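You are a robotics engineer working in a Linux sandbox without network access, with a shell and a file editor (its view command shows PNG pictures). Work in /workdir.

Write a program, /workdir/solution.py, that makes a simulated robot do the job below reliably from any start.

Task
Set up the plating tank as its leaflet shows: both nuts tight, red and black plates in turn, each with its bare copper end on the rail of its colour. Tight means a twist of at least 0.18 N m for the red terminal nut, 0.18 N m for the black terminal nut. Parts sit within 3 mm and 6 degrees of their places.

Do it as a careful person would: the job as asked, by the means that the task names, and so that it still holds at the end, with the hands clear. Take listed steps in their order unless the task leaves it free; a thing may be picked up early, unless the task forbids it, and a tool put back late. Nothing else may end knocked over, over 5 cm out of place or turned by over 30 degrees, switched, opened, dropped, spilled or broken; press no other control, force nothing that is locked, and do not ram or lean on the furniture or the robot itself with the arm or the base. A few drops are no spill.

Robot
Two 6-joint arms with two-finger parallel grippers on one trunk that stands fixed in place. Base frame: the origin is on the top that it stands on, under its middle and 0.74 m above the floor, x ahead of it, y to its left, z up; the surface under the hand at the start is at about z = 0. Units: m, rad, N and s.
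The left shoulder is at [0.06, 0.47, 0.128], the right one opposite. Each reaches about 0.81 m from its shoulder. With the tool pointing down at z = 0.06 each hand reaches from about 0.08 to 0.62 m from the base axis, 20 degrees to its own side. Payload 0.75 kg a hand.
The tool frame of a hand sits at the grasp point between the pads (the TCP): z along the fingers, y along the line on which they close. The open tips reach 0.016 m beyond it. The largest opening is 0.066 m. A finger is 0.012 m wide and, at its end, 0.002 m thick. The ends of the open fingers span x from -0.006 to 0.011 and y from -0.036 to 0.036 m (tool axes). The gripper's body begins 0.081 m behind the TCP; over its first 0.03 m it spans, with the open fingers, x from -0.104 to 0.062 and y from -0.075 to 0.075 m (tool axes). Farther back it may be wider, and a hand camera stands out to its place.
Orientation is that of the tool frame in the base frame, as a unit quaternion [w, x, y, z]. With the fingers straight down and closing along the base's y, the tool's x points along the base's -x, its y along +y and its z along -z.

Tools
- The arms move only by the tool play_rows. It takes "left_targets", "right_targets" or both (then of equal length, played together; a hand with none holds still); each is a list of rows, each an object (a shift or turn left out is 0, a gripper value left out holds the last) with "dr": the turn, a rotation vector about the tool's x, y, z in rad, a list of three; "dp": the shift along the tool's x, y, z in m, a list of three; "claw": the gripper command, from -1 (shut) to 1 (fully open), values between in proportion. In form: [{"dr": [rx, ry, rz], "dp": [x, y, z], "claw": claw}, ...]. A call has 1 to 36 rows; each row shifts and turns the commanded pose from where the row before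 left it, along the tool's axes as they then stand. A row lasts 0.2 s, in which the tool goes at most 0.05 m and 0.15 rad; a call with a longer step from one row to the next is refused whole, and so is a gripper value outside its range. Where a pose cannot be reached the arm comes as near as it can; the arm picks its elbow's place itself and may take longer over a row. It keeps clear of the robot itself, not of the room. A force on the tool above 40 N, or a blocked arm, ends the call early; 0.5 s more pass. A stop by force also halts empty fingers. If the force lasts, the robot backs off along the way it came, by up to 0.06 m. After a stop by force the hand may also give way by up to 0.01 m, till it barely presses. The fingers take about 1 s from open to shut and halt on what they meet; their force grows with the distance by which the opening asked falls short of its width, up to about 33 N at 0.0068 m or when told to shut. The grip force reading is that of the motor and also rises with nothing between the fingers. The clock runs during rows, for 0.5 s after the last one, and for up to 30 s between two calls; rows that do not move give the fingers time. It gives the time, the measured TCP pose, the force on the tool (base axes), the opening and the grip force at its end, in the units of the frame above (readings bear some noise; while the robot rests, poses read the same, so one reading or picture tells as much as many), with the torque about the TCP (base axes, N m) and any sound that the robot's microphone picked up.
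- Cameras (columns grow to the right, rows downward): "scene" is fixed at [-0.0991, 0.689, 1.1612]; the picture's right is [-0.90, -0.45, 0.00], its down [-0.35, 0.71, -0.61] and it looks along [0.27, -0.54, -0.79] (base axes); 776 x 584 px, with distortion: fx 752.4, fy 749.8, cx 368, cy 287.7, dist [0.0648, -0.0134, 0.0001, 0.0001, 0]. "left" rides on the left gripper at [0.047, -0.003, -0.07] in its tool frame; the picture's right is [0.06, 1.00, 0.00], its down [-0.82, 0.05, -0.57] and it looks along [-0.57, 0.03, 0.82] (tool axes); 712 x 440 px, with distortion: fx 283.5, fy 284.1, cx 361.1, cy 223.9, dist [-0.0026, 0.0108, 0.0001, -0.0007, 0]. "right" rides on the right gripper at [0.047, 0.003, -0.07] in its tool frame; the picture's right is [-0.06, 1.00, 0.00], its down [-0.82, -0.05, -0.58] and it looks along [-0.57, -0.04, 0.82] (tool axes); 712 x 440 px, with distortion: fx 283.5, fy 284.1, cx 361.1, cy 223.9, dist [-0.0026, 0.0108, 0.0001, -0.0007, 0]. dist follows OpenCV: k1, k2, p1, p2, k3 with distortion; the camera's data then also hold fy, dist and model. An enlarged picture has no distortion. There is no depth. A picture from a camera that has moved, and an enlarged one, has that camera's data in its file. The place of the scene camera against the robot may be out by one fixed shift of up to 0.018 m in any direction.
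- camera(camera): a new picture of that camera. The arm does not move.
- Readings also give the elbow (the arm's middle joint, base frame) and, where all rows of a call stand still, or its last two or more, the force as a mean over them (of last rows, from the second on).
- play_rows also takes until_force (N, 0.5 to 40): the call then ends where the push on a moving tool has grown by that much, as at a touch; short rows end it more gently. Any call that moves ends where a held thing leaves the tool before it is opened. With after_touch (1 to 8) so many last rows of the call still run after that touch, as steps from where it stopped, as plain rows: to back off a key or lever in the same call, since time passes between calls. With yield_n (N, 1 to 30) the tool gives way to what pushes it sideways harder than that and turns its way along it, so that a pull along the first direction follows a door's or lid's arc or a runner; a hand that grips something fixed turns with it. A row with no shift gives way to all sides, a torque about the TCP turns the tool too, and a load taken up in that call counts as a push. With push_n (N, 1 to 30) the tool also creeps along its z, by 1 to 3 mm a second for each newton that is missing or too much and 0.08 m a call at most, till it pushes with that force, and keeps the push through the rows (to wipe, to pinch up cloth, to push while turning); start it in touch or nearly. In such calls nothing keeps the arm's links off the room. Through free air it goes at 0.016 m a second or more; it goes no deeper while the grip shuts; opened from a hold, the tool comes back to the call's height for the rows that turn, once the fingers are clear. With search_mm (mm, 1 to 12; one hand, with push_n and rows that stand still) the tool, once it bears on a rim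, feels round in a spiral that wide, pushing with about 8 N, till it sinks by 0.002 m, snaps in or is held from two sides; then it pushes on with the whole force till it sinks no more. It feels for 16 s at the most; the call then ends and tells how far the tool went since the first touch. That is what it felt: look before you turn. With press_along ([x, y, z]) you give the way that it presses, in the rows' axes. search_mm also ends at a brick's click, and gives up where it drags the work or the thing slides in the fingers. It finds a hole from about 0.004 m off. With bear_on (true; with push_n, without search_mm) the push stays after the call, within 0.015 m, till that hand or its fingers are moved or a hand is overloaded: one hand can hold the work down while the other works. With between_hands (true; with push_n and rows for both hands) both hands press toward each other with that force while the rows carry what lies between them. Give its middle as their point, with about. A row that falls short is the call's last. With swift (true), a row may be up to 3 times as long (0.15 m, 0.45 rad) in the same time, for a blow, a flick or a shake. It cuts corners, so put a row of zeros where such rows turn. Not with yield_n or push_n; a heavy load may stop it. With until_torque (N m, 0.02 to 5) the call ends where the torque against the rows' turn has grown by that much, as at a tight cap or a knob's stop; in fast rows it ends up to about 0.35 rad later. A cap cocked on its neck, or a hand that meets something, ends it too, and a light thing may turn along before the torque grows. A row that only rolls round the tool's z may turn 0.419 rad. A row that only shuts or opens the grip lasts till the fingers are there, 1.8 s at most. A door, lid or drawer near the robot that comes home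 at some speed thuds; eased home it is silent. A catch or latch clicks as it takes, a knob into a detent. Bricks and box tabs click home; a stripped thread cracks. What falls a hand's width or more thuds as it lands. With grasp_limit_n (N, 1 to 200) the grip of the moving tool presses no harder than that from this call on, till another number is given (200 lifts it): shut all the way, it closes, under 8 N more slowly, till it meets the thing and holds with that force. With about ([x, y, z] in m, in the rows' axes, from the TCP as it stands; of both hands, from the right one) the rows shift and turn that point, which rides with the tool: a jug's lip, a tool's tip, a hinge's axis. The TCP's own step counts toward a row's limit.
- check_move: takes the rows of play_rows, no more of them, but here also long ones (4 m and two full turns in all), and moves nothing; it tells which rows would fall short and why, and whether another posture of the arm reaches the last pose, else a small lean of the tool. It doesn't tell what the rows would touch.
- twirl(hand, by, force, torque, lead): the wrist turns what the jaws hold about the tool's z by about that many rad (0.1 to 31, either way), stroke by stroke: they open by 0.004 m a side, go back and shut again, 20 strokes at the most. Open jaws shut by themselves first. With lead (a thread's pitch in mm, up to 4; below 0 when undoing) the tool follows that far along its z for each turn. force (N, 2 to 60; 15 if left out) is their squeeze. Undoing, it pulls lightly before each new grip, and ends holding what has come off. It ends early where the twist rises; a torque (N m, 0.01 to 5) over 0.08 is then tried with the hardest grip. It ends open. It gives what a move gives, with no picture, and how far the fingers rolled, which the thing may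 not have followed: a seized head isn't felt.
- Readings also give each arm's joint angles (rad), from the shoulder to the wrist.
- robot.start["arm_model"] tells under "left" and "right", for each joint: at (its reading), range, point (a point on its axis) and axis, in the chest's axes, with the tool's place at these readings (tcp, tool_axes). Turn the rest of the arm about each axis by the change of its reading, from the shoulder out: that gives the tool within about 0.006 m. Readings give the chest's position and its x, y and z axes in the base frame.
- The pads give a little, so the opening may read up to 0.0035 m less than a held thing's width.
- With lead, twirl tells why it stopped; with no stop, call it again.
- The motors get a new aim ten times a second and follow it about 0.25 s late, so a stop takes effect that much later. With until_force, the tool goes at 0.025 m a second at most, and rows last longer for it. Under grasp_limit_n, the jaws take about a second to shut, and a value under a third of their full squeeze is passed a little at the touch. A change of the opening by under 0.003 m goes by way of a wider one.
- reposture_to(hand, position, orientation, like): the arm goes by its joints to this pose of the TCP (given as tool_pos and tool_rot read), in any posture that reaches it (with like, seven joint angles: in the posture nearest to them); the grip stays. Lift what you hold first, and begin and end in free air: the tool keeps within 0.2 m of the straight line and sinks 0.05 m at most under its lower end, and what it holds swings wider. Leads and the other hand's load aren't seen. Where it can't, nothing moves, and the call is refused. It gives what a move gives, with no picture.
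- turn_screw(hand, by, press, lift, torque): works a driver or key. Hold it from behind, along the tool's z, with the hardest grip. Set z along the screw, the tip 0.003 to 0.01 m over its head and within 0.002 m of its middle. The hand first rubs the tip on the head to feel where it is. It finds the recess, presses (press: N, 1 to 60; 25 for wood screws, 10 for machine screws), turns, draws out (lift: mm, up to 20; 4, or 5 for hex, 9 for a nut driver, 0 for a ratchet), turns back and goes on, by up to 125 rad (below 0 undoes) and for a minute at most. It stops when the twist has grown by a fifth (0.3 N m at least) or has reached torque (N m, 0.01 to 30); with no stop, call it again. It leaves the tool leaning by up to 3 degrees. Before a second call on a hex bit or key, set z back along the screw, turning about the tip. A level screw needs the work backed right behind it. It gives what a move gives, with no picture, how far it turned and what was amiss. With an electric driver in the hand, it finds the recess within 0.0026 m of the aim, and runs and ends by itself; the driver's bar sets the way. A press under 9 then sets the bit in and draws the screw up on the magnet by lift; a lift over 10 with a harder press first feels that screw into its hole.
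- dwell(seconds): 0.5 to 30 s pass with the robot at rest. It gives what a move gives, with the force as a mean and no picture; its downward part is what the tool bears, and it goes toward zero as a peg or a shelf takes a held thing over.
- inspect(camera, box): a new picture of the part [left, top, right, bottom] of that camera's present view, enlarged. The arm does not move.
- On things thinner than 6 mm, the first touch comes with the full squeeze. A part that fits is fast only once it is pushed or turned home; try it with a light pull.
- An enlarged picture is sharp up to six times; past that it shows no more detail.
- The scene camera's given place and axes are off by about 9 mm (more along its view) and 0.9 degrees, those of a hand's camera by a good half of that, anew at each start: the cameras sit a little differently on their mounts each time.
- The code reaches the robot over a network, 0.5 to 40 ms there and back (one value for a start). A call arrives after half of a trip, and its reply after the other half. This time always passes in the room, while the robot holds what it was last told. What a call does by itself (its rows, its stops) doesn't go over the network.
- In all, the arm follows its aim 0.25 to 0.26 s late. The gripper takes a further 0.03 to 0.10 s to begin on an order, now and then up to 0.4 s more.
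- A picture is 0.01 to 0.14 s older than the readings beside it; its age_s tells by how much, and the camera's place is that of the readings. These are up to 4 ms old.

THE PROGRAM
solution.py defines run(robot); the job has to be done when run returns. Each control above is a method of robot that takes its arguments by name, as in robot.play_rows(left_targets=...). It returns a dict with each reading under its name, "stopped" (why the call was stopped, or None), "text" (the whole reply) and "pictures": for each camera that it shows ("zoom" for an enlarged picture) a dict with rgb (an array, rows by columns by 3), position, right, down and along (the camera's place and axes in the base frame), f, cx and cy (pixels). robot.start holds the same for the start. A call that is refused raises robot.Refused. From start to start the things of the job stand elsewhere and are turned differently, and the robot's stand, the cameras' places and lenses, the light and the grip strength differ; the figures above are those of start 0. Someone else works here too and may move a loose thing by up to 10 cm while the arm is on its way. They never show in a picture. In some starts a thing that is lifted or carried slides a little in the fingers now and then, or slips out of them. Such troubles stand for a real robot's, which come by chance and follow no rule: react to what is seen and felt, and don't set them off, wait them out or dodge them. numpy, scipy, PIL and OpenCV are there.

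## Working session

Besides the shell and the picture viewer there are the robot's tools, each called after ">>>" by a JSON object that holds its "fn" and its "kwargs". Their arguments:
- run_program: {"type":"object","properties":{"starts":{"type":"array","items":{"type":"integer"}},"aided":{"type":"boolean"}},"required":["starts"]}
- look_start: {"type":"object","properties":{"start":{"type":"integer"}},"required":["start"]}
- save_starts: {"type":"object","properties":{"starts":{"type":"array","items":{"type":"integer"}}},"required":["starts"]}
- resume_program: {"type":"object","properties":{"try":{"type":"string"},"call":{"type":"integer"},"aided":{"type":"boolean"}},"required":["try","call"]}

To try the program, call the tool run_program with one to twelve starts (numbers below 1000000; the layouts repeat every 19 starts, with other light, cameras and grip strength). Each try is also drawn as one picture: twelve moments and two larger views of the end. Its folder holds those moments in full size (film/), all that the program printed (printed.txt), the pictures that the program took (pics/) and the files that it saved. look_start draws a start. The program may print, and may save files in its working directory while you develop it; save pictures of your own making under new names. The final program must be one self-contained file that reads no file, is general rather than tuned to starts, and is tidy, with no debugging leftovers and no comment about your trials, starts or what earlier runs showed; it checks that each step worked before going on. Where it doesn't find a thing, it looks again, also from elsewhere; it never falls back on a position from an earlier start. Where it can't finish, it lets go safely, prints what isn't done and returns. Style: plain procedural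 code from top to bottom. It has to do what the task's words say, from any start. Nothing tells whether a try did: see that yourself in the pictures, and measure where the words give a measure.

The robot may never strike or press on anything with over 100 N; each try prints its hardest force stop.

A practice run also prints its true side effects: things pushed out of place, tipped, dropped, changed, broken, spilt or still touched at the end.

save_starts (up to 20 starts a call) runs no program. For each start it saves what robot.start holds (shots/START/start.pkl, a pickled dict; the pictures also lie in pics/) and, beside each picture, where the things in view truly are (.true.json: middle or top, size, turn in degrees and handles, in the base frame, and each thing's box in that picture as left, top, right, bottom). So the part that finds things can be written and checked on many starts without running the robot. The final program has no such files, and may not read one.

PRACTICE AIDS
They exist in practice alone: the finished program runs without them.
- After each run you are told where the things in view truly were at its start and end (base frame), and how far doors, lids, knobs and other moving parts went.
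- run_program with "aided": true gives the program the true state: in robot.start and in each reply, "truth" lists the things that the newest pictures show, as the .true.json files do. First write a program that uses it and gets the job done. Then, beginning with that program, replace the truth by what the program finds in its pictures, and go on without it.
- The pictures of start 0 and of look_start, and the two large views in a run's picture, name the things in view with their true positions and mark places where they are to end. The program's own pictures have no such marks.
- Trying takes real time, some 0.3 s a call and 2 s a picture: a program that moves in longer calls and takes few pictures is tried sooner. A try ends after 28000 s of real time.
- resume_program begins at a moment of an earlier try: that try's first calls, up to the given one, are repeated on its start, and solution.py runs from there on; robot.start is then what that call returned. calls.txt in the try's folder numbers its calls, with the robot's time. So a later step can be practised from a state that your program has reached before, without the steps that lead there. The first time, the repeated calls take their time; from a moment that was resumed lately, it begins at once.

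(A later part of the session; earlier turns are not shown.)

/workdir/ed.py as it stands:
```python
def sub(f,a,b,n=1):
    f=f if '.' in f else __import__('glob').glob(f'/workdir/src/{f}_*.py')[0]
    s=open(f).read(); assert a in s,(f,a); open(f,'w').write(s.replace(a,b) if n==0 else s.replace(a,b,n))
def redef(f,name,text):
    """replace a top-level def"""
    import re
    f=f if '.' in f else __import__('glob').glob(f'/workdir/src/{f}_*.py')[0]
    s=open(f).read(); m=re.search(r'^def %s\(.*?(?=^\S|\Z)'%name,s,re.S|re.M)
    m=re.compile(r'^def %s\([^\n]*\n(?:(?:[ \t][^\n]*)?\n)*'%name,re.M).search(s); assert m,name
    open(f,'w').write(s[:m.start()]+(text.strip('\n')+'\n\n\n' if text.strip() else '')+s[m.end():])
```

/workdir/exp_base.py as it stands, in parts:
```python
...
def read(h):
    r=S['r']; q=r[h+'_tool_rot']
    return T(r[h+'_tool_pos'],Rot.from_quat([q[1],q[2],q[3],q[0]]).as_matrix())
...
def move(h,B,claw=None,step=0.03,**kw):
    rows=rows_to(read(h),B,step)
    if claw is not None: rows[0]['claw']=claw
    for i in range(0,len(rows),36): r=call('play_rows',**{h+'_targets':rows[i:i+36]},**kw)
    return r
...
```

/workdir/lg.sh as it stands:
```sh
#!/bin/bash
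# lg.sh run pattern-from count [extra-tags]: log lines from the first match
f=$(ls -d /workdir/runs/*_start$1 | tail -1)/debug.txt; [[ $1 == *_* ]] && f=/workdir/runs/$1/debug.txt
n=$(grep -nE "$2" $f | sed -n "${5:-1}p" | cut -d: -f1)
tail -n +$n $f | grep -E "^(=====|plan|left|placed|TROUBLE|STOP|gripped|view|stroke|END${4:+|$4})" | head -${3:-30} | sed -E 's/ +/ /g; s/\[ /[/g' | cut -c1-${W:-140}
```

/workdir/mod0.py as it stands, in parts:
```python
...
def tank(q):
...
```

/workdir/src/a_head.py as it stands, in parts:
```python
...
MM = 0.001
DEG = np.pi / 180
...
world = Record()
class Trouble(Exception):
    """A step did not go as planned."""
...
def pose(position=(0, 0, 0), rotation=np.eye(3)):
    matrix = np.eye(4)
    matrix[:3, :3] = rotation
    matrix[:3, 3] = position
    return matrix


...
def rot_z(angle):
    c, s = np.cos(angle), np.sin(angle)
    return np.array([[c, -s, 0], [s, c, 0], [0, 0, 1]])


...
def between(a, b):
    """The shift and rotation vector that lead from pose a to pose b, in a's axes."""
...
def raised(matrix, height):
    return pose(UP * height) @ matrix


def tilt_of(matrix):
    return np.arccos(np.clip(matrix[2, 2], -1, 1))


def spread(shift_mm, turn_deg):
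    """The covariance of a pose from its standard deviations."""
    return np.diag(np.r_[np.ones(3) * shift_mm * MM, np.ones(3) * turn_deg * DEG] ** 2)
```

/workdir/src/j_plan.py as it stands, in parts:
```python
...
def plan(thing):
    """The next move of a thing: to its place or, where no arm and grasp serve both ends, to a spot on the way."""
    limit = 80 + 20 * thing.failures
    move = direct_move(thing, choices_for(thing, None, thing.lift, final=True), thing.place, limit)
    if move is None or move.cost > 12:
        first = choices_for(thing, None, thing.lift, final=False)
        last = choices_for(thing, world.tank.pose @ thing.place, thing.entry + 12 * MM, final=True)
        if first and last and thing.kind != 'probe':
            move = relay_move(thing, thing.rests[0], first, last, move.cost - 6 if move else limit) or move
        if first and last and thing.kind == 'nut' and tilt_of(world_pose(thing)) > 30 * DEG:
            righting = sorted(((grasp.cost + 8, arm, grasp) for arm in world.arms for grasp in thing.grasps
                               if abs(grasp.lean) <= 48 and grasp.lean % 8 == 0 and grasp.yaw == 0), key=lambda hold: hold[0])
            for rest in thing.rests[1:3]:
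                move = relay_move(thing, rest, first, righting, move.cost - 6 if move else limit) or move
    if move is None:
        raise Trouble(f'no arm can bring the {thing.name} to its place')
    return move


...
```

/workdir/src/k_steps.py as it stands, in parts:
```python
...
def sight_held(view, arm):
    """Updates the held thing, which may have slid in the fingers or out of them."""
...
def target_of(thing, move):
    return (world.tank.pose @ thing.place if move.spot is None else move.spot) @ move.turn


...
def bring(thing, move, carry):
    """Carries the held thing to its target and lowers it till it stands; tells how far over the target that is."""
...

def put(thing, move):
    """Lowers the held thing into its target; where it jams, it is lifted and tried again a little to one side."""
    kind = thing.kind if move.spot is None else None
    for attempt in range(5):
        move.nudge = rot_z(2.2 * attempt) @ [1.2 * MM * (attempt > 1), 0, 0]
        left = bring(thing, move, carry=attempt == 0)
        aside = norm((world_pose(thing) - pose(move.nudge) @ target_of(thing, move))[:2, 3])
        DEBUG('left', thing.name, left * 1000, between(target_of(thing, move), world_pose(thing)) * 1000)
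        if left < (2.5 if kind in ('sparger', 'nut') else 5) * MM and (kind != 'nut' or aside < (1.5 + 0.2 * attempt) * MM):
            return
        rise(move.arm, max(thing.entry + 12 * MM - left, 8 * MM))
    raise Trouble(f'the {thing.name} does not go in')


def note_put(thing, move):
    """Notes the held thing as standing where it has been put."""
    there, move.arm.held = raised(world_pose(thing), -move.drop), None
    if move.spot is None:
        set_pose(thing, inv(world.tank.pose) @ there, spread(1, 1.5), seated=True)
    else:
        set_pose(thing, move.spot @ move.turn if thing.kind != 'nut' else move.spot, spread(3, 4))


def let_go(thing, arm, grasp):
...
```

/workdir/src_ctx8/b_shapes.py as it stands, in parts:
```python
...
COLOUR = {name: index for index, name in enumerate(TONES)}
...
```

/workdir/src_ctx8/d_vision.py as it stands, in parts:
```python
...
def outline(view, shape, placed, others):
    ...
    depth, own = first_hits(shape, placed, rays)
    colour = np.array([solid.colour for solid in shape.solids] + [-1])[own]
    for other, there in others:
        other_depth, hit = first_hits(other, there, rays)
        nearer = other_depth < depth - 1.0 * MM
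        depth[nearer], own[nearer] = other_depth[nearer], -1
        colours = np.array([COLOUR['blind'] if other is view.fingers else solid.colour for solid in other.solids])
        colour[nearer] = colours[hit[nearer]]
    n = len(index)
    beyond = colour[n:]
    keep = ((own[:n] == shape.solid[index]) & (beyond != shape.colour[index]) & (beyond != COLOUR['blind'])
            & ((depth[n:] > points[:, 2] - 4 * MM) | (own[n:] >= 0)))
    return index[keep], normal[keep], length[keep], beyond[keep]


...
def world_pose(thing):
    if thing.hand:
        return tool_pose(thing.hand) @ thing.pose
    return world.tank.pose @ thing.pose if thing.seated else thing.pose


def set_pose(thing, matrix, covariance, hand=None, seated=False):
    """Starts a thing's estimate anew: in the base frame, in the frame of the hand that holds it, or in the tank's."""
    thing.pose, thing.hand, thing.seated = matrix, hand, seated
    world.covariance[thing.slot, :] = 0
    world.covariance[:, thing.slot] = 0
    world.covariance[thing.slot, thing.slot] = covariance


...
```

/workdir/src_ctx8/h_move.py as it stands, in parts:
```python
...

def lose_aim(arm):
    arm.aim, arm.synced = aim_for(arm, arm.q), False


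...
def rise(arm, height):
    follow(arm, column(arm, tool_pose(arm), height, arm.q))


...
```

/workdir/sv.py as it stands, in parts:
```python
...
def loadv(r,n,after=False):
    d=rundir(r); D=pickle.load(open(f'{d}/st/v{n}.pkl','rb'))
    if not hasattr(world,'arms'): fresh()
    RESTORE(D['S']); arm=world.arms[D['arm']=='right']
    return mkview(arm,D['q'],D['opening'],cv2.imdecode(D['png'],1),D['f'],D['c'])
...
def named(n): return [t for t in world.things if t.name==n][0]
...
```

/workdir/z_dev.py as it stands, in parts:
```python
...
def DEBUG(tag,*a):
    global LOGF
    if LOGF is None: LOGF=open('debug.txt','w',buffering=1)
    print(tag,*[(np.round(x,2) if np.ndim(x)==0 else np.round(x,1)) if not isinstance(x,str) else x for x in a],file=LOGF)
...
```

```bash
cd /workdir && sed -i 's|^f=$(ls -d /workdir/runs/\*_start$1 .*|[[ $1 == *_* ]] \&\& f=/workdir/runs/$1/debug.txt \|\| f=$(ls -d /workdir/runs/*_start$1 \| tail -1)/debug.txt|' lg.sh && W=130 ./lg.sh 154 '===== black rail' 330 'line_up' | grep -vE "^(view|stroke)" | head -90
```

```text
===== black rail call 106 t 205.3 cpu 34.87
plan black rail left 16 0 3.31 direct
gripped black rail 13.1 13.6 [0.1 0.1 -0. -1.9 0.6 -1.2] 33.1
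line_up black rail 18.5 0.96
line_up black rail 18.5 0.32
left black rail 0.66 [1.1 -0.7 5.1 -1.7 -7.5 0.6]
placed black rail 4.37 1.63 [1. -0.5 4.3 -1.1 -28.2 -4.1]
TROUBLE the black rail is 4.4 mm and 2 degrees off its place
===== black rail call 148 t 257.9 cpu 38.96
plan black rail right 0 0 3.23 direct
gripped black rail 13.8 13.6 [-2.1 0.3 -0.2 2.5 -3.6 -2.6] 33.2
line_up black rail 18.5 0.79
left black rail 1.17 [0.1 0.1 1.2 7.6 -4.1 0.8]
placed black rail 1.09 0.11 [0.1 0.3 1. 1.9 -1.4 1.2]
===== red rail call 191 t 312.0 cpu 43.37
plan red rail left 8 180 3.41 direct
gripped red rail 13.6 13.6 [0.8 -0.1 -0.4 3.2 5.1 -1.3] 32.8
line_up red rail 18.5 1.45
line_up red rail 18.5 0.54
left red rail 0.52 [-1. 0. 0.9 2.7 8. 1.2]
placed red rail 1.28 0.2 [0.9 -0.1 0.9 -4.6 -8.9 3139.8]
===== red nut call 239 t 371.5 cpu 47.88
plan red nut left -22 15 19.94 direct
gripped red nut 24.4 25.6 [1.3 1.9 -2.3 -7.1 7.8 0.8] 32.8
line_up red nut 8.0 0.71
left red nut 0.36 [0.3 -0. 0.5 -0.8 1.4 3.3]
===== red nut on stud call 279 t 430.2 cpu 55.45
gripped red nut 24.2 25.6 [-1.7 -0.2 -1.2 6.1 -3.4 -2.9] 32.7
gripped red nut 24.5 25.6 [-0.2 0.1 -1.4 -2.7 -1. -0.7] 33.3
gripped red nut 24.5 25.6 [-0.3 -0.1 1.4 1.3 1.8 -2.4] 33.2
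gripped red nut 24.8 25.6 [-1. -0.2 -0. -3.6 -3.1 -0.3] 33.3
gripped red nut 24.7 25.6 [-0.2 0.1 0.4 0.9 5.6 -3.3] 33.2
gripped red nut 24.0 25.6 [-0. 0.3 -1. 2.9 0.2 -1.3] 33.2
gripped red nut 24.6 25.6 [-0.4 0.1 0.4 1. 1.2 0.1] 32.8
gripped red nut 24.7 25.6 [-1. 0.1 -0. -5.7 2.3 -5.4] 32.6
gripped red nut 24.7 25.6 [-0.7 0.3 -1. 2.5 2.5 -4.8] 32.8
gripped red nut 24.2 25.6 [0.8 -0.1 2.7 -27.7 0.2 -63.8] 33.2
gripped red nut 24.8 25.6 [0.1 -0.1 0.8 -1.2 -1.8 1.4] 32.8
gripped red nut 24.6 25.6 [-0.8 0.2 -0.7 3.5 0. -0.8] 32.7
gripped red nut 24.9 25.6 [0.9 -0.1 2.1 -2. 3.4 -4.7] 32.7
gripped red nut 24.4 25.6 [-0.5 0.1 -1.8 4.1 -2.1 -2.8] 33.0
gripped red nut 25.0 25.6 [-0.6 0.1 -0.6 -0.6 1.8 -5. ] 33.3
gripped red nut 24.4 25.6 [1. 0.2 0.9 -3.2 5.6 2.8] 33.0
gripped red nut 24.9 25.6 [-1.1 -0. 0. -5.6 -0.7 -0.2] 33.6
gripped red nut 24.0 25.6 [-0.4 0.1 -1.8 -3.8 2.1 -3.2] 33.5
gripped red nut 24.8 25.6 [-0.2 0.4 -0. -4.2 -2.4 1.3] 33.0
gripped red nut 24.6 25.6 [0.1 -0.2 -0. 1.2 -2.2 -0.9] 32.9
gripped red nut 24.5 25.6 [1. 0.7 -0.1 -0.8 5.1 -3.3] 33.1
gripped red nut 24.4 25.6 [0.9 -0.6 1. -31.3 1. -64.1] 33.5
placed red nut 0.59 0.02 [-0. 0. -5.4 0.2 -0.5 -3001.8]
===== black nut call 539 t 851.7 cpu 65.67
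plan black nut left -16 90 15.2 [180. 30. 0.]
gripped black nut 24.9 25.6 [-0.5 -0.2 0.5 2.5 1.6 1.6] 33.2
line_up black nut 10.0 0.43
left black nut -0.23 [-1.6 -2.1 -0. -12.8 8.1 -5.2]
===== black nut call 583 t 914.5 cpu 73.5
plan black nut right -15 150 14.59 direct
gripped black nut 24.7 25.6 [-0.7 -0.1 0.2 2.8 -5.6 2.8] 32.7
line_up black nut 8.0 0.38
left black nut 3.99 [0.2 -2. 6.7 -15.1 -2.1 3.3]
line_up black nut 8.0 0.6
left black nut 2.71 [-0.9 0.8 2.9 -1.7 -2. -2.5]
line_up black nut 8.0 0.93
line_up black nut 8.0 0.91
line_up black nut 8.0 0.81
left black nut 2.86 [-0.6 1.1 3. -7.2 -0.1 0.2]
line_up black nut 8.0 1.42
line_up black nut 8.0 0.27
left black nut 4.18 [-0.1 -3. 4.1 -19.5 0.2 -3. ]
line_up black nut 8.0 0.99
line_up black nut 8.0 0.52
left black nut 3.96 [0.8 -1.2 4.1 -15. -0.5 -0.6]
TROUBLE the black nut does not go in
===== black nut call 677 t 1027.2 cpu 84.76
plan black nut right -15 150 1.86 direct
line_up black nut 8.0 0.41
left black nut 2.68 [-0.3 -0. 2.8 -14.6 -3.8 -4.2]
line_up black nut 8.0 2.82
line_up black nut 8.0 1.23
line_up black nut 8.0 0.47
STOP play_rows 711 t: 1053.5
left_tool_pos: [0.3493, 0.4716, 0.3839]
left_tool_rot: [0.153, 0.0, 0.988, 0.001]
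left_wrist_force: [-0.2, 0.5, 0.3]
left_torque: [0.03, 0.01, 0.04]
left_gripper_width: 0.0337
left_finger_force: 0.0
left_joint angles: [-0.005, -0.311, 0.0, 1.388, 0.0, 1.759, -0.007]
left_elbow: [0.0243, 0.
TROUBLE the right arm was stopped (stopped in row 1 (right hand): the force on the tool passed its limit at 40 N (the readings are
```

```bash
cd /workdir && W=125 ./lg.sh 154 '===== black nut call 583' 75 'line_up|lower|follow right|sight black nut 0|sight tank 0' | tail -44; grep -A22 "STOP play_rows 711" runs/027_start154/debug.txt | head -3; W=130 ./lg.sh 154 '===== black nut call 677' 330 | grep -vE "^(view|stroke|left_|gripped)" | sed -n 5,40p
```

```text
follow right [0.9 -5.5 7.5 -8.3 2.2 7.3] [-1. -1. 1. 1. -1. -1.] [0.2 -5.7 10.5 2.2 -4.6 1.9]
follow right [0. -6.2 9.5 1. -16.4 -6.7] [-1. 1. -1. 1. -1. -1.] [-0.4 -2.4 6. 7.1 -5.9 -2.5]
view 88 right call 609 [451.7 -50.2 157.2]
sight black nut 0 1.0 0.06 0.08 0.06 [-0. 0.1 0.2 0. 1. 0. ] [1. 1. 1. 24. 27. 64.]
sight tank 0 0.61 0.84 0.85 1.69 [0.1 0.6 -0.2 3.1 -2.2 -0.8] [1. 1. 1. 4. 4. 5.]
follow right [-0. 10.8 -19.9 2.7 20. 8.7] [0. -1. 1. 0. -1. -1.] [-0.4 1.3 0.3 6.5 4. 1.6]
follow right [0.1 2.8 -3.7 2.1 4.7 -2.3] [0. -1. 1. -1. -1. -1.] [-0.4 -5.1 12.2 4.9 -8.1 -3.6]
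view 89 right call 612 [450.1 -51. 136.5]
sight black nut 0 0.95 0.05 0.07 0.0 [0. -0. -0. -0.9 -0.1 0.1] [1. 1. 1. 20. 23. 64.]
sight tank 0 0.71 0.76 0.76 1.76 [-0.4 0.3 0. 2.9 -0.1 -0.8] [1. 1. 1. 3. 3. 4.]
line_up black nut 8.0 0.38
follow right [0. -2.5 5.2 -0. -8.3 0. ] [0. -1. 1. 0. -1. 0.] [-0.5 -6.8 14.4 3.6 -10.9 -2.2]
lower 7.67 [0.5 0.5 0. ]
follow right [-0. -3.1 -6. -0. 4.1 1. ] [0. 1. 1. 0. -1. -1.] [-0.5 -5.6 11.8 3.6 -6.7 -2.2]
lower 3.83 [0.2 0.3 3.7]
follow right [-0.4 -4.9 -14.4 2.8 8.2 -0.7] [0. 1. 1. 0. -1. -1.] [-0.5 -4. 14.8 3.7 -8.8 -2.7]
lower 0.0 [0.6 1. 7.5]
left black nut 3.99 [0.2 -2. 6.7 -15.1 -2.1 3.3]
follow right [-0.1 -3.2 7.6 -1. -8.7 -1.3] [0. 1. -1. 0. 1. 1.] [-0.5 -6.8 14.4 3.6 -10.9 -2.2]
follow right [-1.2 -3.2 10.3 -3. -6.4 -5.8] [1. -1. 1. -1. -1. -1.] [-0.4 -4.9 9.9 4.3 -5.7 -1.4]
follow right [-0.8 -4.8 5.2 -0.4 2.2 -3.8] [1. 1. -1. 1. 1. 1.] [0.3 -3. 3.6 6.1 -1.8 2.1]
follow right [-0.3 9.2 -15.6 3.9 7.4 1.2] [0. 1. -1. 0. -1. 1.] [0.8 -0.1 0.5 6.3 -3.2 4.4]
follow right [-1. -2.8 6.3 1.5 -3.7 5. ] [1. -1. 1. -1. -1. 0.] [0.9 -5.6 9.9 4. -7.6 3.7]
view 90 right call 622 [450.3 -51.5 136.6]
sight black nut 0 0.86 0.05 0.07 0.02 [-0.1 0. 0. -0.5 0.7 0.1] [1. 0. 1. 18. 21. 64.]
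sight tank 0 0.71 0.76 0.76 2.17 [-0.2 0.1 0.5 2.4 -0.9 -1.8] [1. 1. 0. 3. 3. 3.]
line_up black nut 8.0 0.6
follow right [-1. -1.6 8.1 -2.1 -3.6 -3. ] [1. 0. 1. 0. -1. -1.] [1.5 -3.9 6.1 3. -5.4 0.7]
lower 7.67 [0.1 -1.2 -1.3]
follow right [-1.8 -3.1 -2.7 -0.3 6.4 0. ] [1. 1. 1. 1. -1. 0.] [2.1 -3.1 2.1 4.1 -3.6 2.2]
lower 3.83 [0.2 -1.3 2.5]
follow right [-2.6 -5.3 -10.6 2.5 14. 3.7] [1. 1. 1. 0. -1. -1.] [3. -1.5 3.4 4.2 -6.8 2.2]
lower 0.0 [0.2 -1.3 6.2]
left black nut 2.71 [-0.9 0.8 2.9 -1.7 -2. -2.5]
follow right [1.5 8.1 -11.9 -0.1 6. 3.7] [0. 1. -1. 0. 1. 1.] [1.5 -3.9 6.1 3. -5.4 0.7]
follow right [-0.2 1.4 -7.5 -4.3 4.8 -1.1] [0. -1. 1. -1. -1. -1.] [0.7 -8.8 13.3 3.1 -8.9 -1.6]
follow right [-1. -4.1 21.1 0.7 -13.9 -1. ] [0. 0. 1. 1. -1. 0.] [0.8 -9.7 17.8 5.7 -11.9 -0.9]
follow right [-1.5 1.4 7.8 1.8 -1.8 2.9] [1. 1. -1. 0. 1. 1.] [1.4 -7.2 5.1 5.3 -3.5 -0.3]
follow right [0.7 -0.1 -17.7 2.6 10.8 -2.1] [1. 0. -1. -1. 1. -1.] [2.3 -8.1 0.5 4.2 -2.4 -2. ]
follow right [0.4 -0.1 6.1 2.1 -7.4 -1.1] [0. 0. 1. -1. -1. 1.] [1.9 -8. 11.1 2.7 -8.9 -0.7]
follow right [0.3 -0.1 -4.3 -4.6 3.3 0. ] [-1. 0. -1. -1. 1. 0.] [1.7 -7.9 7.4 1.4 -4.5 -0. ]
view 91 right call 634 [450.4 -52.6 137.3]
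sight black nut 0 0.9 0.05 0.07 0.27 [-0.1 0.1 -0.2 1. -0.5 0.2] [1. 0. 1. 17. 20. 64.]
sight tank 0 0.72 0.77 0.78 6.5 [0. -0.8 -0.3 2.8 0.4 -5.6] [1. 1. 0. 3. 3. 3.]
STOP play_rows 711 t: 1053.5
left_tool_pos: [0.3493, 0.4716, 0.3839]
left_tool_rot: [0.153, 0.0, 0.988, 0.001]
TROUBLE the right arm was stopped (stopped in row 1 (right hand): the force on the tool passed its limit at 40 N (the readings are
===== black nut call 712 t 1055.4 cpu 86.6
plan black nut right -15 150 1.78 direct
left black nut 2.65 [-0.5 0.6 2.8 -5.1 1. -1.7]
left black nut 3.54 [-0.8 -0.8 8.3 -8.9 5.2 1.5]
left black nut 2.65 [-0.4 1.5 2.8 -3.6 -3. -1.1]
left black nut 3.39 [-1.6 -1.9 4.5 -10.4 4.5 0.5]
left black nut 3.51 [1.1 -1.3 3.7 -12.5 2. 0.3]
TROUBLE the black nut does not go in
left black nut 2.35 [0.9 0.7 2.3 3.2 -2.8 -0.2]
===== black nut call 821 t 1239.1 cpu 107.58
plan black nut right -15 135 17.45 direct
left black nut 2.19 [-0.2 0.7 2.3 -9.3 1. -1. ]
===== black nut on stud call 857 t 1329.0 cpu 122.2
TROUBLE the black nut is off its stud
===== black nut call 1006 t 1666.3 cpu 139.52
plan black nut right 0 15 2.67 direct
===== black nut on stud call 1023 t 1707.5 cpu 143.89
placed black nut 1.24 0.05 [0.1 -0. -4.8 0.9 0.1 418.9]
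===== red plate 1 call 1094 t 1797.8 cpu 150.11
plan red plate 1 right -24 180 1.08 direct
TROUBLE the red plate 1 has slid in the fingers
===== red plate 1 call 1117 t 1839.7 cpu 151.43
plan red plate 1 right -24 180 0.0 direct
left red plate 1 0.94 [1.3 -0.3 1. -3.6 -19.1 -3.3]
placed red plate 1 1.12 0.91 [1. -0.4 0.4 -14.7 0.7 6.2]
===== red plate 4 call 1165 t 1876.7 cpu 155.0
plan red plate 4 right 16 0 0.57 direct
left red plate 4 1.16 [1. 0.3 1.4 1. -6.4 -0.6]
placed red plate 4 1.13 0.08 [0.4 0.2 1. -0.1 1.3 -0.5]
===== red plate 2 call 1238 t 1959.1 cpu 158.27
plan red plate 2 right 32 270 3.1 direct
left red plate 2 0.61 [0. -0.1 0.7 -2.5 -7.4 8.4]
placed red plate 2 0.78 0.5 [0.4 -0.1 0.7 -6.6 -3.6 4.5]
===== red plate 3 call 1301 t 2027.3 cpu 159.66
plan red plate 3 right -16 180 0.41 direct
```

```bash
cd /workdir && export OMP_NUM_THREADS=1 OPENBLAS_NUM_THREADS=1; W=130 ./lg.sh 154 '===== black nut call 821' 400 'turn' | grep -vE "^(gripped)" | head -24 | cut -c1-110;  W=130 ./lg.sh 154 '===== black nut on stud call 857' 400 | grep -E "^(stroke|TROUBLE|===)" | head -24; python sv.py runs/027_start154 89 90 z1.4
```

```text
===== black nut call 821 t 1239.1 cpu 107.58
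plan black nut right -15 135 17.45 direct
view 125 right call 826 [181.3 29.6 170.6]
view 126 right call 829 [183.1 28.4 68.1]
view 127 right call 832 [181.1 30.5 40.5]
view 128 right call 842 [184.4 29.5 175.2]
view 129 right call 846 [449. -61.3 175.3]
view 130 right call 848 [446.3 -60.8 158.5]
view 131 right call 851 [445.4 -59.4 138.1]
left black nut 2.19 [-0.2 0.7 2.3 -9.3 1. -1. ]
===== black nut on stud call 857 t 1329.0 cpu 122.2
turn 10 110.0 0.0 1.45 24.4 [103.6 -51.6 39.6]
turn 20 150.0 40.0 2.81 24.4 [104.5 -54. 39.6]
turn 30 110.0 -20.0 1.68 24.5 [105.1 -55. 39.4]
turn 36 140.0 30.0 0.63 24.5 [105.4 -55. 39.3]
view 132 right call 866 [446.6 -63.2 131.4]
stroke black nut 2.51 -0.09 [103.6 -50.2 10.9] []
turn 10 160.0 35.0 1.59 24.3 [104.9 -50.4 37.9]
turn 20 100.0 -40.0 1.55 24.3 [105.9 -50.9 37.5]
turn 30 110.0 -15.0 2.04 24.3 [106.6 -52.2 37.5]
turn 37 130.0 20.0 1.25 24.3 [106.5 -53.1 37.5]
view 133 right call 879 [446.4 -62.4 131. ]
stroke black nut 5.1 -0.3 [103.8 -50.1 10.7] []
turn 10 120.0 0.0 1.81 24.2 [105.1 -49.9 36.9]
===== black nut on stud call 857 t 1329.0 cpu 122.2
stroke black nut 2.51 -0.09 [103.6 -50.2 10.9] []
stroke black nut 5.1 -0.3 [103.8 -50.1 10.7] []
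stroke black nut 7.68 -0.72 [103.8 -50.2 10.3] []
stroke black nut 10.33 -0.53 [103.9 -50. 10.5] []
stroke black nut 13.12 -1.04 [104. -50.1 10. ] []
stroke black nut 15.85 -1.91 [103.7 -50.4 9.1] []
stroke black nut 18.64 -2.18 [103.8 -50.2 8.8] []
stroke black nut 21.5 -2.68 [103.8 -50.2 8.3] []
TROUBLE the black nut is off its stud
===== black nut call 1006 t 1666.3 cpu 139.52
===== black nut on stud call 1023 t 1707.5 cpu 143.89
stroke black nut 24.86 -2.51 [104. -50. 8.5] []
stroke black nut 30.52 -3.05 [104. -50.3 7.9] []
stroke black nut 36.17 -4.03 [104.1 -50.1 7. ] []
stroke black nut 38.97 -4.38 [104.1 -50.2 6.6] [340.]
stroke black nut 39.47 -4.67 [104.1 -50.1 6.3] [340. 300.]
===== red plate 1 call 1094 t 1797.8 cpu 150.11
TROUBLE the red plate 1 has slid in the fingers
===== red plate 1 call 1117 t 1839.7 cpu 151.43
===== red plate 4 call 1165 t 1876.7 cpu 155.0
===== red plate 2 call 1238 t 1959.1 cpu 158.27
===== red plate 3 call 1301 t 2027.3 cpu 159.66
TROUBLE the red plate 3 has slid in the fingers
```

View /workdir/v/a.png

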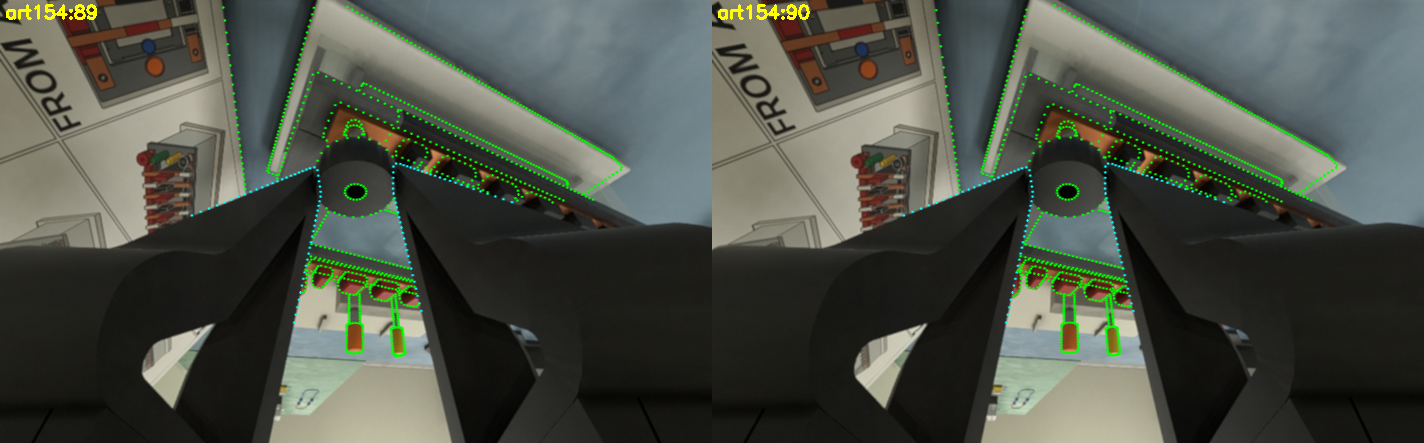

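```bash
cd /workdir && W=125 ./lg.sh 154 '===== heater' 200 'line_up|slid' | grep -vE "^view" | head -50; echo; W=135 ./lg.sh 164 '===== black nut' 60 'sight black nut|slid' | grep -B12 -A14 "TROUBLE"
```

```text
===== heater call 1658 t 2477.9 cpu 191.16
plan heater left 0 210 0.69 direct
gripped heater 18.8 19.8 [-0.6 -0.2 -0. -4.4 1.1 0.8] 32.9
slid [0.6 -0. -0.9 2.9 11.2 0. ]
slid [0.6 0.2 -0.6 5.9 12.2 -0.1]
slid [0.1 0.1 -0.3 15. 57.2 0.7]
line_up heater 66.0 3.38
slid [-0. 0.2 -0.3 17.6 60.6 3.9]
line_up heater 66.0 0.41
left heater 58.67 [0.9 -0.5 58.9 -1.5 -13.4 -2.1]
slid [-0. 0.2 -0.3 16.6 61.3 3. ]
line_up heater 66.0 0.53
left heater 58.43 [1.3 -0.9 58.7 -2.4 -19.3 -5.9]
slid [-0.6 0.3 0.4 11. 107.4 6.5]
line_up heater 66.0 2.99
slid [-0.9 0.1 0.7 9.9 101.5 5.5]
line_up heater 66.0 0.81
left heater 58.17 [1.1 -0.4 58.3 -2.4 -10. 0.6]
slid [-0.9 0.1 0.7 8.9 100.1 5. ]
line_up heater 66.0 0.54
left heater 58.13 [2.8 1.7 58.3 -0.7 -15.5 2.9]
slid [-0.9 0.1 0.7 7.9 110.8 5.3]
line_up heater 66.0 1.11
slid [-1. 0.1 0.9 6.7 123.7 6.9]
line_up heater 66.0 2.44
slid [-1.1 0.1 1. 6.4 126.4 5.7]
line_up heater 66.0 0.59
left heater 57.37 [-0.1 -0. 57.6 0.1 -8.7 1.1]
TROUBLE the heater does not go in
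===== heater call 1755 t 2570.9 cpu 193.78
plan heater left 0 210 0.69 direct
slid [0.1 -0.1 -0.9 -17.7 59.7 4.7]
slid [0.5 -0.2 -1.3 -18.1 53.3 6. ]
line_up heater 66.0 0.78
left heater 0.28 [0.7 0.2 0.5 -0.3 -6. -0.4]
placed heater 0.93 0.34 [0.6 -0.2 0.8 3.8 -4.7 -523.3]
===== probe call 1788 t 2597.0 cpu 194.88
plan probe left -40 255 4.94 direct
gripped probe 14.4 15.8 [0.2 -0.3 0.2 2.1 -0.7 -4.2] 32.9
slid [-0. 0.1 0.3 -2.6 -16.7 2.2]
slid [0.7 0. 1.6 -1.9 9.9 1.7]
slid [0.9 0. 1.9 -0.4 29.2 0.6]
line_up probe 66.0 1.82
slid [0.9 0. 2. 0.2 40.8 -0.1]
line_up probe 66.0 1.03
slid [0.9 0. 2. 0.8 50.3 -0.6]
line_up probe 66.0 1.28
slid [0.9 0. 2.1 1.1 56.5 -1. ]
line_up probe 66.0 0.63
left probe -0.57 [0.9 0.6 -0.4 5. -2.2 0.1]

sight black nut 0 0.64 0.05 0.07 0.14 [0.2 -0.1 -0.6 -0.2 0.6 3.6] [1. 1. 2. 10. 10. 101.]
sight black nut 1 0.64 0.05 0.07 0.16 [0.3 -0.1 -0.8 -0.4 1.7 3.5] [2. 2. 2. 20. 20. 123.]
sight black nut 2 0.64 0.05 0.07 0.15 [0.3 -0.2 -0.7 -2.3 3.8 54.7] [5. 5. 2. 53. 54. 233.]
view 37 right call 185 [152.7 -19.2 35.5]
sight black nut 0 0.57 0.05 0.07 0.45 [0.2 0.2 -0.2 -0.5 -0.4 0.8] [1. 0. 1. 9. 9. 100.]
sight black nut 1 0.57 0.05 0.07 0.1 [0.3 0.3 -0.3 -0.4 -2.7 1.7] [2. 2. 1. 20. 20. 122.]
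sight black nut 2 0.59 0.05 0.07 0.26 [0.7 0.3 -0.2 1.5 -24.6 31.5] [5. 5. 2. 53. 53. 233.]
gripped black nut 24.6 25.6 [0.3 0.6 -0.6 -3.1 -2.1 -2.2] 33.2
view 38 right call 193 [153.9 -17.3 178.6]
sight black nut 0 0.2 0.01 0.03 0.04 [-0. -0. 0.3 -0.8 -2.9 0. ] [2. 1. 2. 14. 36. 11.]
sight black nut 1 0.4 0.02 0.04 0.36 [0.4 -0.1 0.7 -8.2 -39.7 -0. ] [3. 1. 3. 35. 76. 30.]
sight black nut 2 0.33 0.02 0.04 0.16 [0.9 -0. 0.6 -6.3 -70.2 -0. ] [6. 2. 5. 83. 207. 64.]
TROUBLE the black nut does not show in the fingers as it should
===== black nut call 193 t 350.0 cpu 48.3
plan black nut right 0 165 0.22 direct
view 39 right call 197 [218.5 -132.9 175.5]
sight black nut 0 0.95 0.06 0.08 0.42 [-0.3 -0. 0.8 -3.5 -10.1 0. ] [2. 1. 2. 14. 36. 11.]
slid [0.1 -0. -0.1 0.8 -8.4 -0. ]
view 40 right call 199 [217.7 -132.3 158.4]
sight black nut 0 0.95 0.06 0.08 0.04 [0.1 -0.1 -0. -1.9 -3.7 -0. ] [1. 0. 1. 12. 25. 11.]
slid [0.1 -0. -0.1 1.7 -12.4 0. ]
view 41 right call 205 [218.7 -131. 141.8]
sight black nut 0 0.95 0.06 0.08 0.02 [-0. -0. 0. -1.3 -1.1 -0. ] [1. 0. 1. 12. 22. 12.]
slid [0.1 -0. -0.1 2.6 -13.8 0. ]
view 42 right call 211 [218.3 -131.1 141.8]
sight black nut 0 0.95 0.06 0.08 0.02 [-0. -0. 0. -1.2 -0.8 -0. ] [1. 0. 1. 11. 20. 12.]
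slid [0.1 -0. -0.1 3.5 -14.9 0. ]
```

```bash
cd /workdir && export OMP_NUM_THREADS=1 OPENBLAS_NUM_THREADS=1; W=135 ./lg.sh 154 '===== heater' 42 'line_up|sight heater' | tail -33; n=$(grep -B12 "^left heater 58.67" runs/027_start154/debug.txt | grep ^view | tail -1 | cut -d' ' -f2); echo $n; cat t23.py
```

```text
view 241 left call 1679 [389.2 230.9 235.8]
sight heater 0 1.0 0.05 0.09 0.62 [-0.7 -0.7 1.1 -8.9 9.2 -0. ] [3. 2. 2. 21. 32. 11.]
view 242 left call 1681 [255.1 32.2 235.5]
sight heater 0 0.67 0.03 0.06 0.09 [-0.2 -0.1 -0.1 -0.6 0.5 0. ] [1. 1. 1. 8. 11. 11.]
sight heater 1 0.7 0.04 0.06 0.09 [-0.2 -0.1 -0.2 -2.7 -1.4 -0. ] [5. 4. 2. 43. 63. 30.]
sight heater 2 0.78 0.04 0.06 0.03 [-0.2 -0.1 -0.4 -3.9 -1.8 0.1] [15. 10. 5. 119. 185. 64.]
view 243 left call 1685 [255.9 34.3 188.3]
sight heater 0 0.79 0.04 0.08 0.3 [0.1 0.1 0.6 2.5 0.3 -0.6] [2. 1. 1. 14. 20. 64.]
sight heater 1 0.9 0.05 0.08 0.51 [-2.2 -2.2 -0.2 -30.5 34.7 -0.7] [5. 4. 2. 44. 65. 70.]
line_up heater 66.0 3.38
view 244 left call 1692 [255.2 34.5 189. ]
sight heater 0 0.92 0.05 0.07 0.18 [-0.1 -0.2 -0.1 -4. 1.8 -3.3] [1. 1. 1. 10. 13. 69.]
line_up heater 66.0 0.41
left heater 58.67 [0.9 -0.5 58.9 -1.5 -13.4 -2.1]
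view 245 left call 1702 [255.2 34.3 189.4]
sight heater 0 0.9 0.05 0.07 0.05 [-0.1 0.1 0. 0.8 1.2 1. ] [1. 1. 1. 8. 12. 67.]
line_up heater 66.0 0.53
left heater 58.43 [1.3 -0.9 58.7 -2.4 -19.3 -5.9]
view 246 left call 1711 [254.9 33.4 187.5]
sight heater 0 0.73 0.04 0.06 0.56 [-0.6 -0.1 0. -2.6 6.5 -0.6] [1. 1. 1. 8. 12. 66.]
sight heater 1 0.88 0.05 0.07 0.66 [-2.8 -1. -0.6 -18.4 43.5 -3. ] [5. 4. 2. 43. 63. 72.]
line_up heater 66.0 2.99
view 247 left call 1713 [253.8 33.9 190.3]
sight heater 0 0.88 0.05 0.06 0.54 [0.7 0.3 -0.3 4.1 -4.6 1. ] [1. 1. 1. 9. 14. 72.]
line_up heater 66.0 0.81
left heater 58.17 [1.1 -0.4 58.3 -2.4 -10. 0.6]
view 248 left call 1726 [255. 35. 189.7]
sight heater 0 0.82 0.05 0.06 0.05 [0.1 0.1 -0. 1.7 -0.7 0.6] [1. 1. 1. 9. 13. 71.]
line_up heater 66.0 0.54
left heater 58.13 [2.8 1.7 58.3 -0.7 -15.5 2.9]
view 249 left call 1737 [252.6 35.6 190.9]
sight heater 0 0.85 0.05 0.06 0.74 [-0.8 -0.3 0. -4.4 10.1 -0.1] [1. 1. 1. 9. 13. 71.]
line_up heater 66.0 1.11

# python t23.py run:n:name ... : fit at tight prior, show agreeing (green) and failing (red) points, zoomed on the thing
from sv import *
ims=[]
for a in sys.argv[1:]:
    r,n,name=a.split(':'); v=loadv('runs/'+r,int(n)); t=named(name)
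    loosen(t,spread(0.5,0.4)); f=measure(v,t,tries=2)
    lo=np.maximum(f.uv.min(0)-15,0).astype(int); hi=np.minimum(f.uv.max(0)+15,v.size).astype(int)
    z=min(700/(hi-lo)[0],460/(hi-lo)[1],5)
    im=cv2.resize(np.ascontiguousarray(v.image[lo[1]:hi[1],lo[0]:hi[0],::-1].astype('u1')),None,fx=z,fy=z,interpolation=cv2.INTER_CUBIC)
    for u,ok in zip((f.uv-lo+.5)*z,f.ok): cv2.circle(im,(int(u[0]*16-8),int(u[1]*16-8)),16,(0,255,0) if ok else (255,0,255),-1,cv2.LINE_AA,4)
    cv2.putText(im,f'{r[-6:]}:{n} q{f.quality:.2f}',(5,18),0,.6,(0,255,255),2); ims.append(cv2.copyMakeBorder(im,0,max(0,461-im.shape[0]),0,max(0,701-im.shape[1]),0)[:461,:701])
sheet(ims,cols=2)
```

```bash
cd /workdir && export OMP_NUM_THREADS=1 OPENBLAS_NUM_THREADS=1; python t23.py "027_start154:241:heater" "027_start154:242:heater" "027_start154:245:heater" "027_start154:249:heater"
```

```text
(no output)
```

View /workdir/v/a.png

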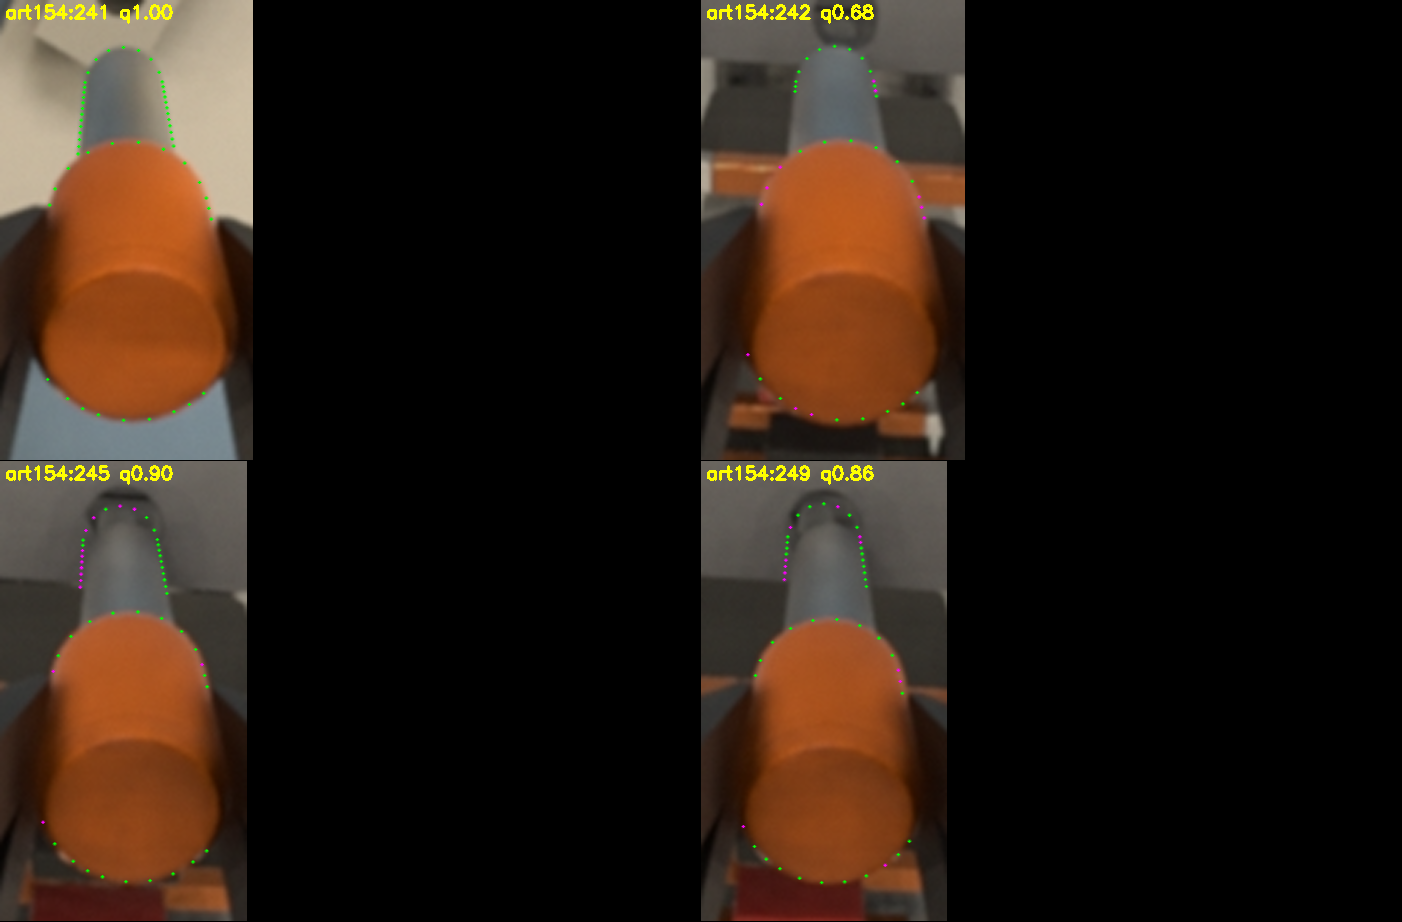

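```bash
cd /workdir && cat > /tmp/p4.py <<'E'
import sys; sys.path.insert(0,'/workdir')
from ed import *
sub('d',"""    n = len(index)
    beyond = colour[n:]
    keep = ((own[:n] == shape.solid[index]) & (beyond != shape.colour[index]) & (beyond != COLOUR['blind'])
            & ((depth[n:] > points[:, 2] - 4 * MM) | (own[n:] >= 0)))
""","""    # Steel mirrors what is close behind it, and so shows no edge against that.
    n, clearance = len(index), np.where(shape.colour[index] == COLOUR['steel'], 25 * MM, -4 * MM)
    beyond = colour[n:]
    keep = ((own[:n] == shape.solid[index]) & (beyond != shape.colour[index]) & (beyond != COLOUR['blind'])
            & ((depth[n:] > points[:, 2] + clearance) | (own[n:] >= 0)))
""")
redef('k','put','''
def put(thing, move):
    """Lowers the held thing into its target; where it jams, it is lifted and tried again a little to one side."""
    exact, jams = move.spot is None and thing.kind in ('sparger', 'nut'), 0
    for attempt in range(5):
        move.nudge = rot_z(2.2 * jams) @ [1.2 * MM * (jams > 1), 0, 0]
        left = bring(thing, move, carry=attempt == 0)
        aside = norm((world_pose(thing) - pose(move.nudge) @ target_of(thing, move))[:2, 3])
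        DEBUG('left', thing.name, left * 1000, between(target_of(thing, move), world_pose(thing)) * 1000)
        if left > (2.5 + 0.4 * attempt if exact else 5) * MM:
            jams += 1
        elif not exact or aside < (1.3 + 0.25 * attempt) * MM:
            return
        rise(move.arm, max(thing.entry + 12 * MM - left, 8 * MM))
    raise Trouble(f'the {thing.name} does not go in')
''')
redef('k','note_put','''
def note_put(thing, move):
    """Notes the held thing as standing where it has been put, and sunk to its seat."""
    there, move.arm.held = inv(world.tank.pose) @ world_pose(thing), None
    if move.spot is None:
        set_pose(thing, raised(there, (thing.place - there)[2, 3]), spread(1, 1.5), seated=True)
    else:
        set_pose(thing, move.spot @ move.turn if thing.kind != 'nut' else move.spot, spread(3, 4))
''')
sub('j',"if first and last and thing.kind == 'nut' and tilt_of(world_pose(thing)) > 30 * DEG:",
 "wedged = thing.kind == 'nut' and tilt_of(world_pose(thing)) > 30 * DEG and (move is None or thing.origin is None)\n        if first and last and wedged:")
sub('h',"""    if why:
        lose_aim(arm)
""","""    if why:
        for either in world.arms:
            lose_aim(either)
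""")
E
python /tmp/p4.py; cat > t37.py <<'E'
# replay the held-probe looks of runs, carrying the estimate along
from sv import *
import re
for run in sys.argv[1:]:
    L=open(run+'/debug.txt').read().split('\n'); keep=None; out=[]
    for l in L:
        if l.startswith('view'): n=int(l.split()[1])
        if l.startswith('gripped'): keep=None
        m=re.match(r'sight (heater|probe|thermometer) 0',l)
        if m:
            v=loadv(run,n); t=named(m[1])
            if not t.hand: continue
            if keep is None: out.append('\n'+run[-3:]+' '+t.name[:4])
            else: set_pose(t,*keep,hand=t.hand)
            try: sight_held(v,t.hand)
            except Trouble as e: out.append('T')
            keep=t.pose,world.covariance[t.slot,t.slot].copy(); new=t.pose[:2,3]*1000
            out.append('%.1f,%.1f'%tuple(new-inv(t.hand.grasp.tool)[:2,3]*1000))
        if re.match('left (heater|probe|thermo)',l): out.append('L%.0f'%float(l.split()[2]))
    print(' '.join(out),end='',flush=True)
E
export OMP_NUM_THREADS=1 OPENBLAS_NUM_THREADS=1; python t37.py runs/027_start15[2-9] runs/027_start16[469] runs/027_start170
```

```text
152 heat 0.1,0.4 0.1,0.4 0.2,0.4 0.3,0.4 L-0 
152 prob 1.4,0.5 1.4,0.6 1.5,0.5 L-0 
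152 ther -0.2,1.0 0.0,1.0 0.0,0.9 0.1,0.8 L1
153 heat -1.5,-0.4 -1.7,-0.3 -1.7,-0.3 -1.8,-0.3 L-0 
153 prob 2.0,-0.2 2.2,-0.2 2.2,-0.2 2.2,-0.2 L-1 
153 ther 3.5,0.3 3.8,0.2 4.0,0.3 L-0
154 heat 1.5,-0.2 1.7,-0.3 2.2,-0.3 2.2,-0.3 L59 2.5,-0.2 L58 2.8,-0.2 3.0,-0.2 L58 3.2,-0.6 L58 3.5,0.7 3.5,0.8 3.6,0.8 L57 4.8,1.2 5.0,1.2 L0 
154 prob -1.1,0.3 1.3,0.2 2.5,0.1 3.3,0.0 3.9,-0.0 4.3,-0.1 L-1 
154 ther -2.0,-0.1 -1.9,-0.1 -1.9,-0.1 -1.9,-0.1 L-1
155 heat -1.4,-0.2 -1.3,-0.3 -1.1,-0.3 L1 
155 prob 0.4,-0.9 1.1,-0.4 1.1,-0.2 L0 
155 ther 1.1,-0.6 1.3,-0.5 1.3,-0.5 1.2,-0.4 1.2,-0.4 L-0
157 heat -0.2,-0.2 -0.2,-0.2 -0.1,-0.2 -0.0,-0.2 L1 
157 prob -0.4,0.3 -0.3,-0.3 -0.2,-0.4 L-0 
157 ther 0.8,0.2 0.8,0.2 0.8,0.2 L1
158 heat 0.6,-0.1 0.7,-0.1 0.5,-0.1 L1 
158 prob -0.0,0.3 0.1,0.3 0.3,0.3 L0 
158 ther 0.8,1.1 1.1,1.0 1.3,1.0 L1
159 heat 0.4,0.2 0.4,0.3 0.6,0.3 L1 
159 prob 0.3,-0.2 0.6,-0.2 0.6,-0.3 L0 
159 ther 4.0,1.8 4.3,1.7 4.2,1.6 L1
164 heat -1.2,-1.2 -1.3,-1.2 -1.1,-1.2 L1 
164 prob -1.0,-0.6 -0.5,-0.8 -0.4,-0.7 L-1 
164 ther 0.2,-0.2 0.1,-0.2 0.0,-0.2 L-0
166 heat 1.5,0.3 1.5,0.3 1.5,0.3 L1 
166 prob -0.4,0.7 -0.2,0.6 0.0,0.6 L-0 
166 ther 0.9,-0.6 1.2,-0.5 1.3,-0.5 L0
169 heat -1.6,0.2 -1.4,0.2 -1.5,0.2 L0 
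169 prob 0.3,-0.1 0.5,-0.2 0.5,-0.2 L-0 
169 ther -0.6,0.9 -0.5,0.8 -0.3,0.8 -0.2,0.7 L0
170 heat 0.4,0.6 0.5,0.6 0.5,0.6 L-1 
170 prob -3.6,0.1 -3.1,0.5 -3.0,0.6 L-1 
170 ther -0.3,0.8 -0.4,0.8 -0.2,0.7 -0.1,0.6 L-0
```

```bash
cd /workdir && grep -lE "left the tool|slipped out" runs/*/printed.txt | while read f; do echo $f; grep -hE "^(plan|TROUBLE)" ${f%printed.txt}debug.txt | grep -B1 -E "left the tool|slipped out" | grep plan | cut -c1-80; done; echo; grep -hE "has slid" runs/02*/printed.txt | sort | uniq -c
```

```text
runs/021_start5/printed.txt
plan black nut left 0 105 0.73 direct
plan black nut left 0 105 0.06 direct
runs/022_start115/printed.txt
plan black plate 1 right 0 90 2.45 direct
runs/022_start117/printed.txt
plan red plate 1 right 0 180 0.01 direct
plan red plate 1 right 0 180 0.25 direct
runs/022_start120/printed.txt
plan red plate 3 right 0 180 0.04 direct
runs/022_start124/printed.txt
plan black nut left 0 345 0.0 direct
runs/022_start125/printed.txt
plan black plate 2 right -16 90 1.92 direct
runs/024_start129/printed.txt
plan red plate 2 right 8 180 0.18 direct
runs/027_start152/printed.txt
plan red plate 4 right 0 180 0.03 direct
runs/027_start154/printed.txt
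plan black plate 3 right 16 180 3.4 direct
runs/027_start158/printed.txt
plan black plate 2 right -8 90 1.04 direct
runs/027_start166/printed.txt
plan red plate 1 right -24 270 1.46 direct

      2 Trouble: the black nut has slid in the fingers.
      2 Trouble: the black plate 2 has slid in the fingers.
      1 Trouble: the black plate 3 has slid in the fingers.
      1 Trouble: the black rail has slid in the fingers.
      8 Trouble: the heater has slid in the fingers.
      2 Trouble: the red nut has slid in the fingers.
      1 Trouble: the red plate 1 has slid in the fingers.
      2 Trouble: the red plate 3 has slid in the fingers.
      5 Trouble: the red rail has slid in the fingers.
      1 Trouble: the sparger has slid in the fingers.
      1 Trying again: the thermometer has slid in the fingers.
```

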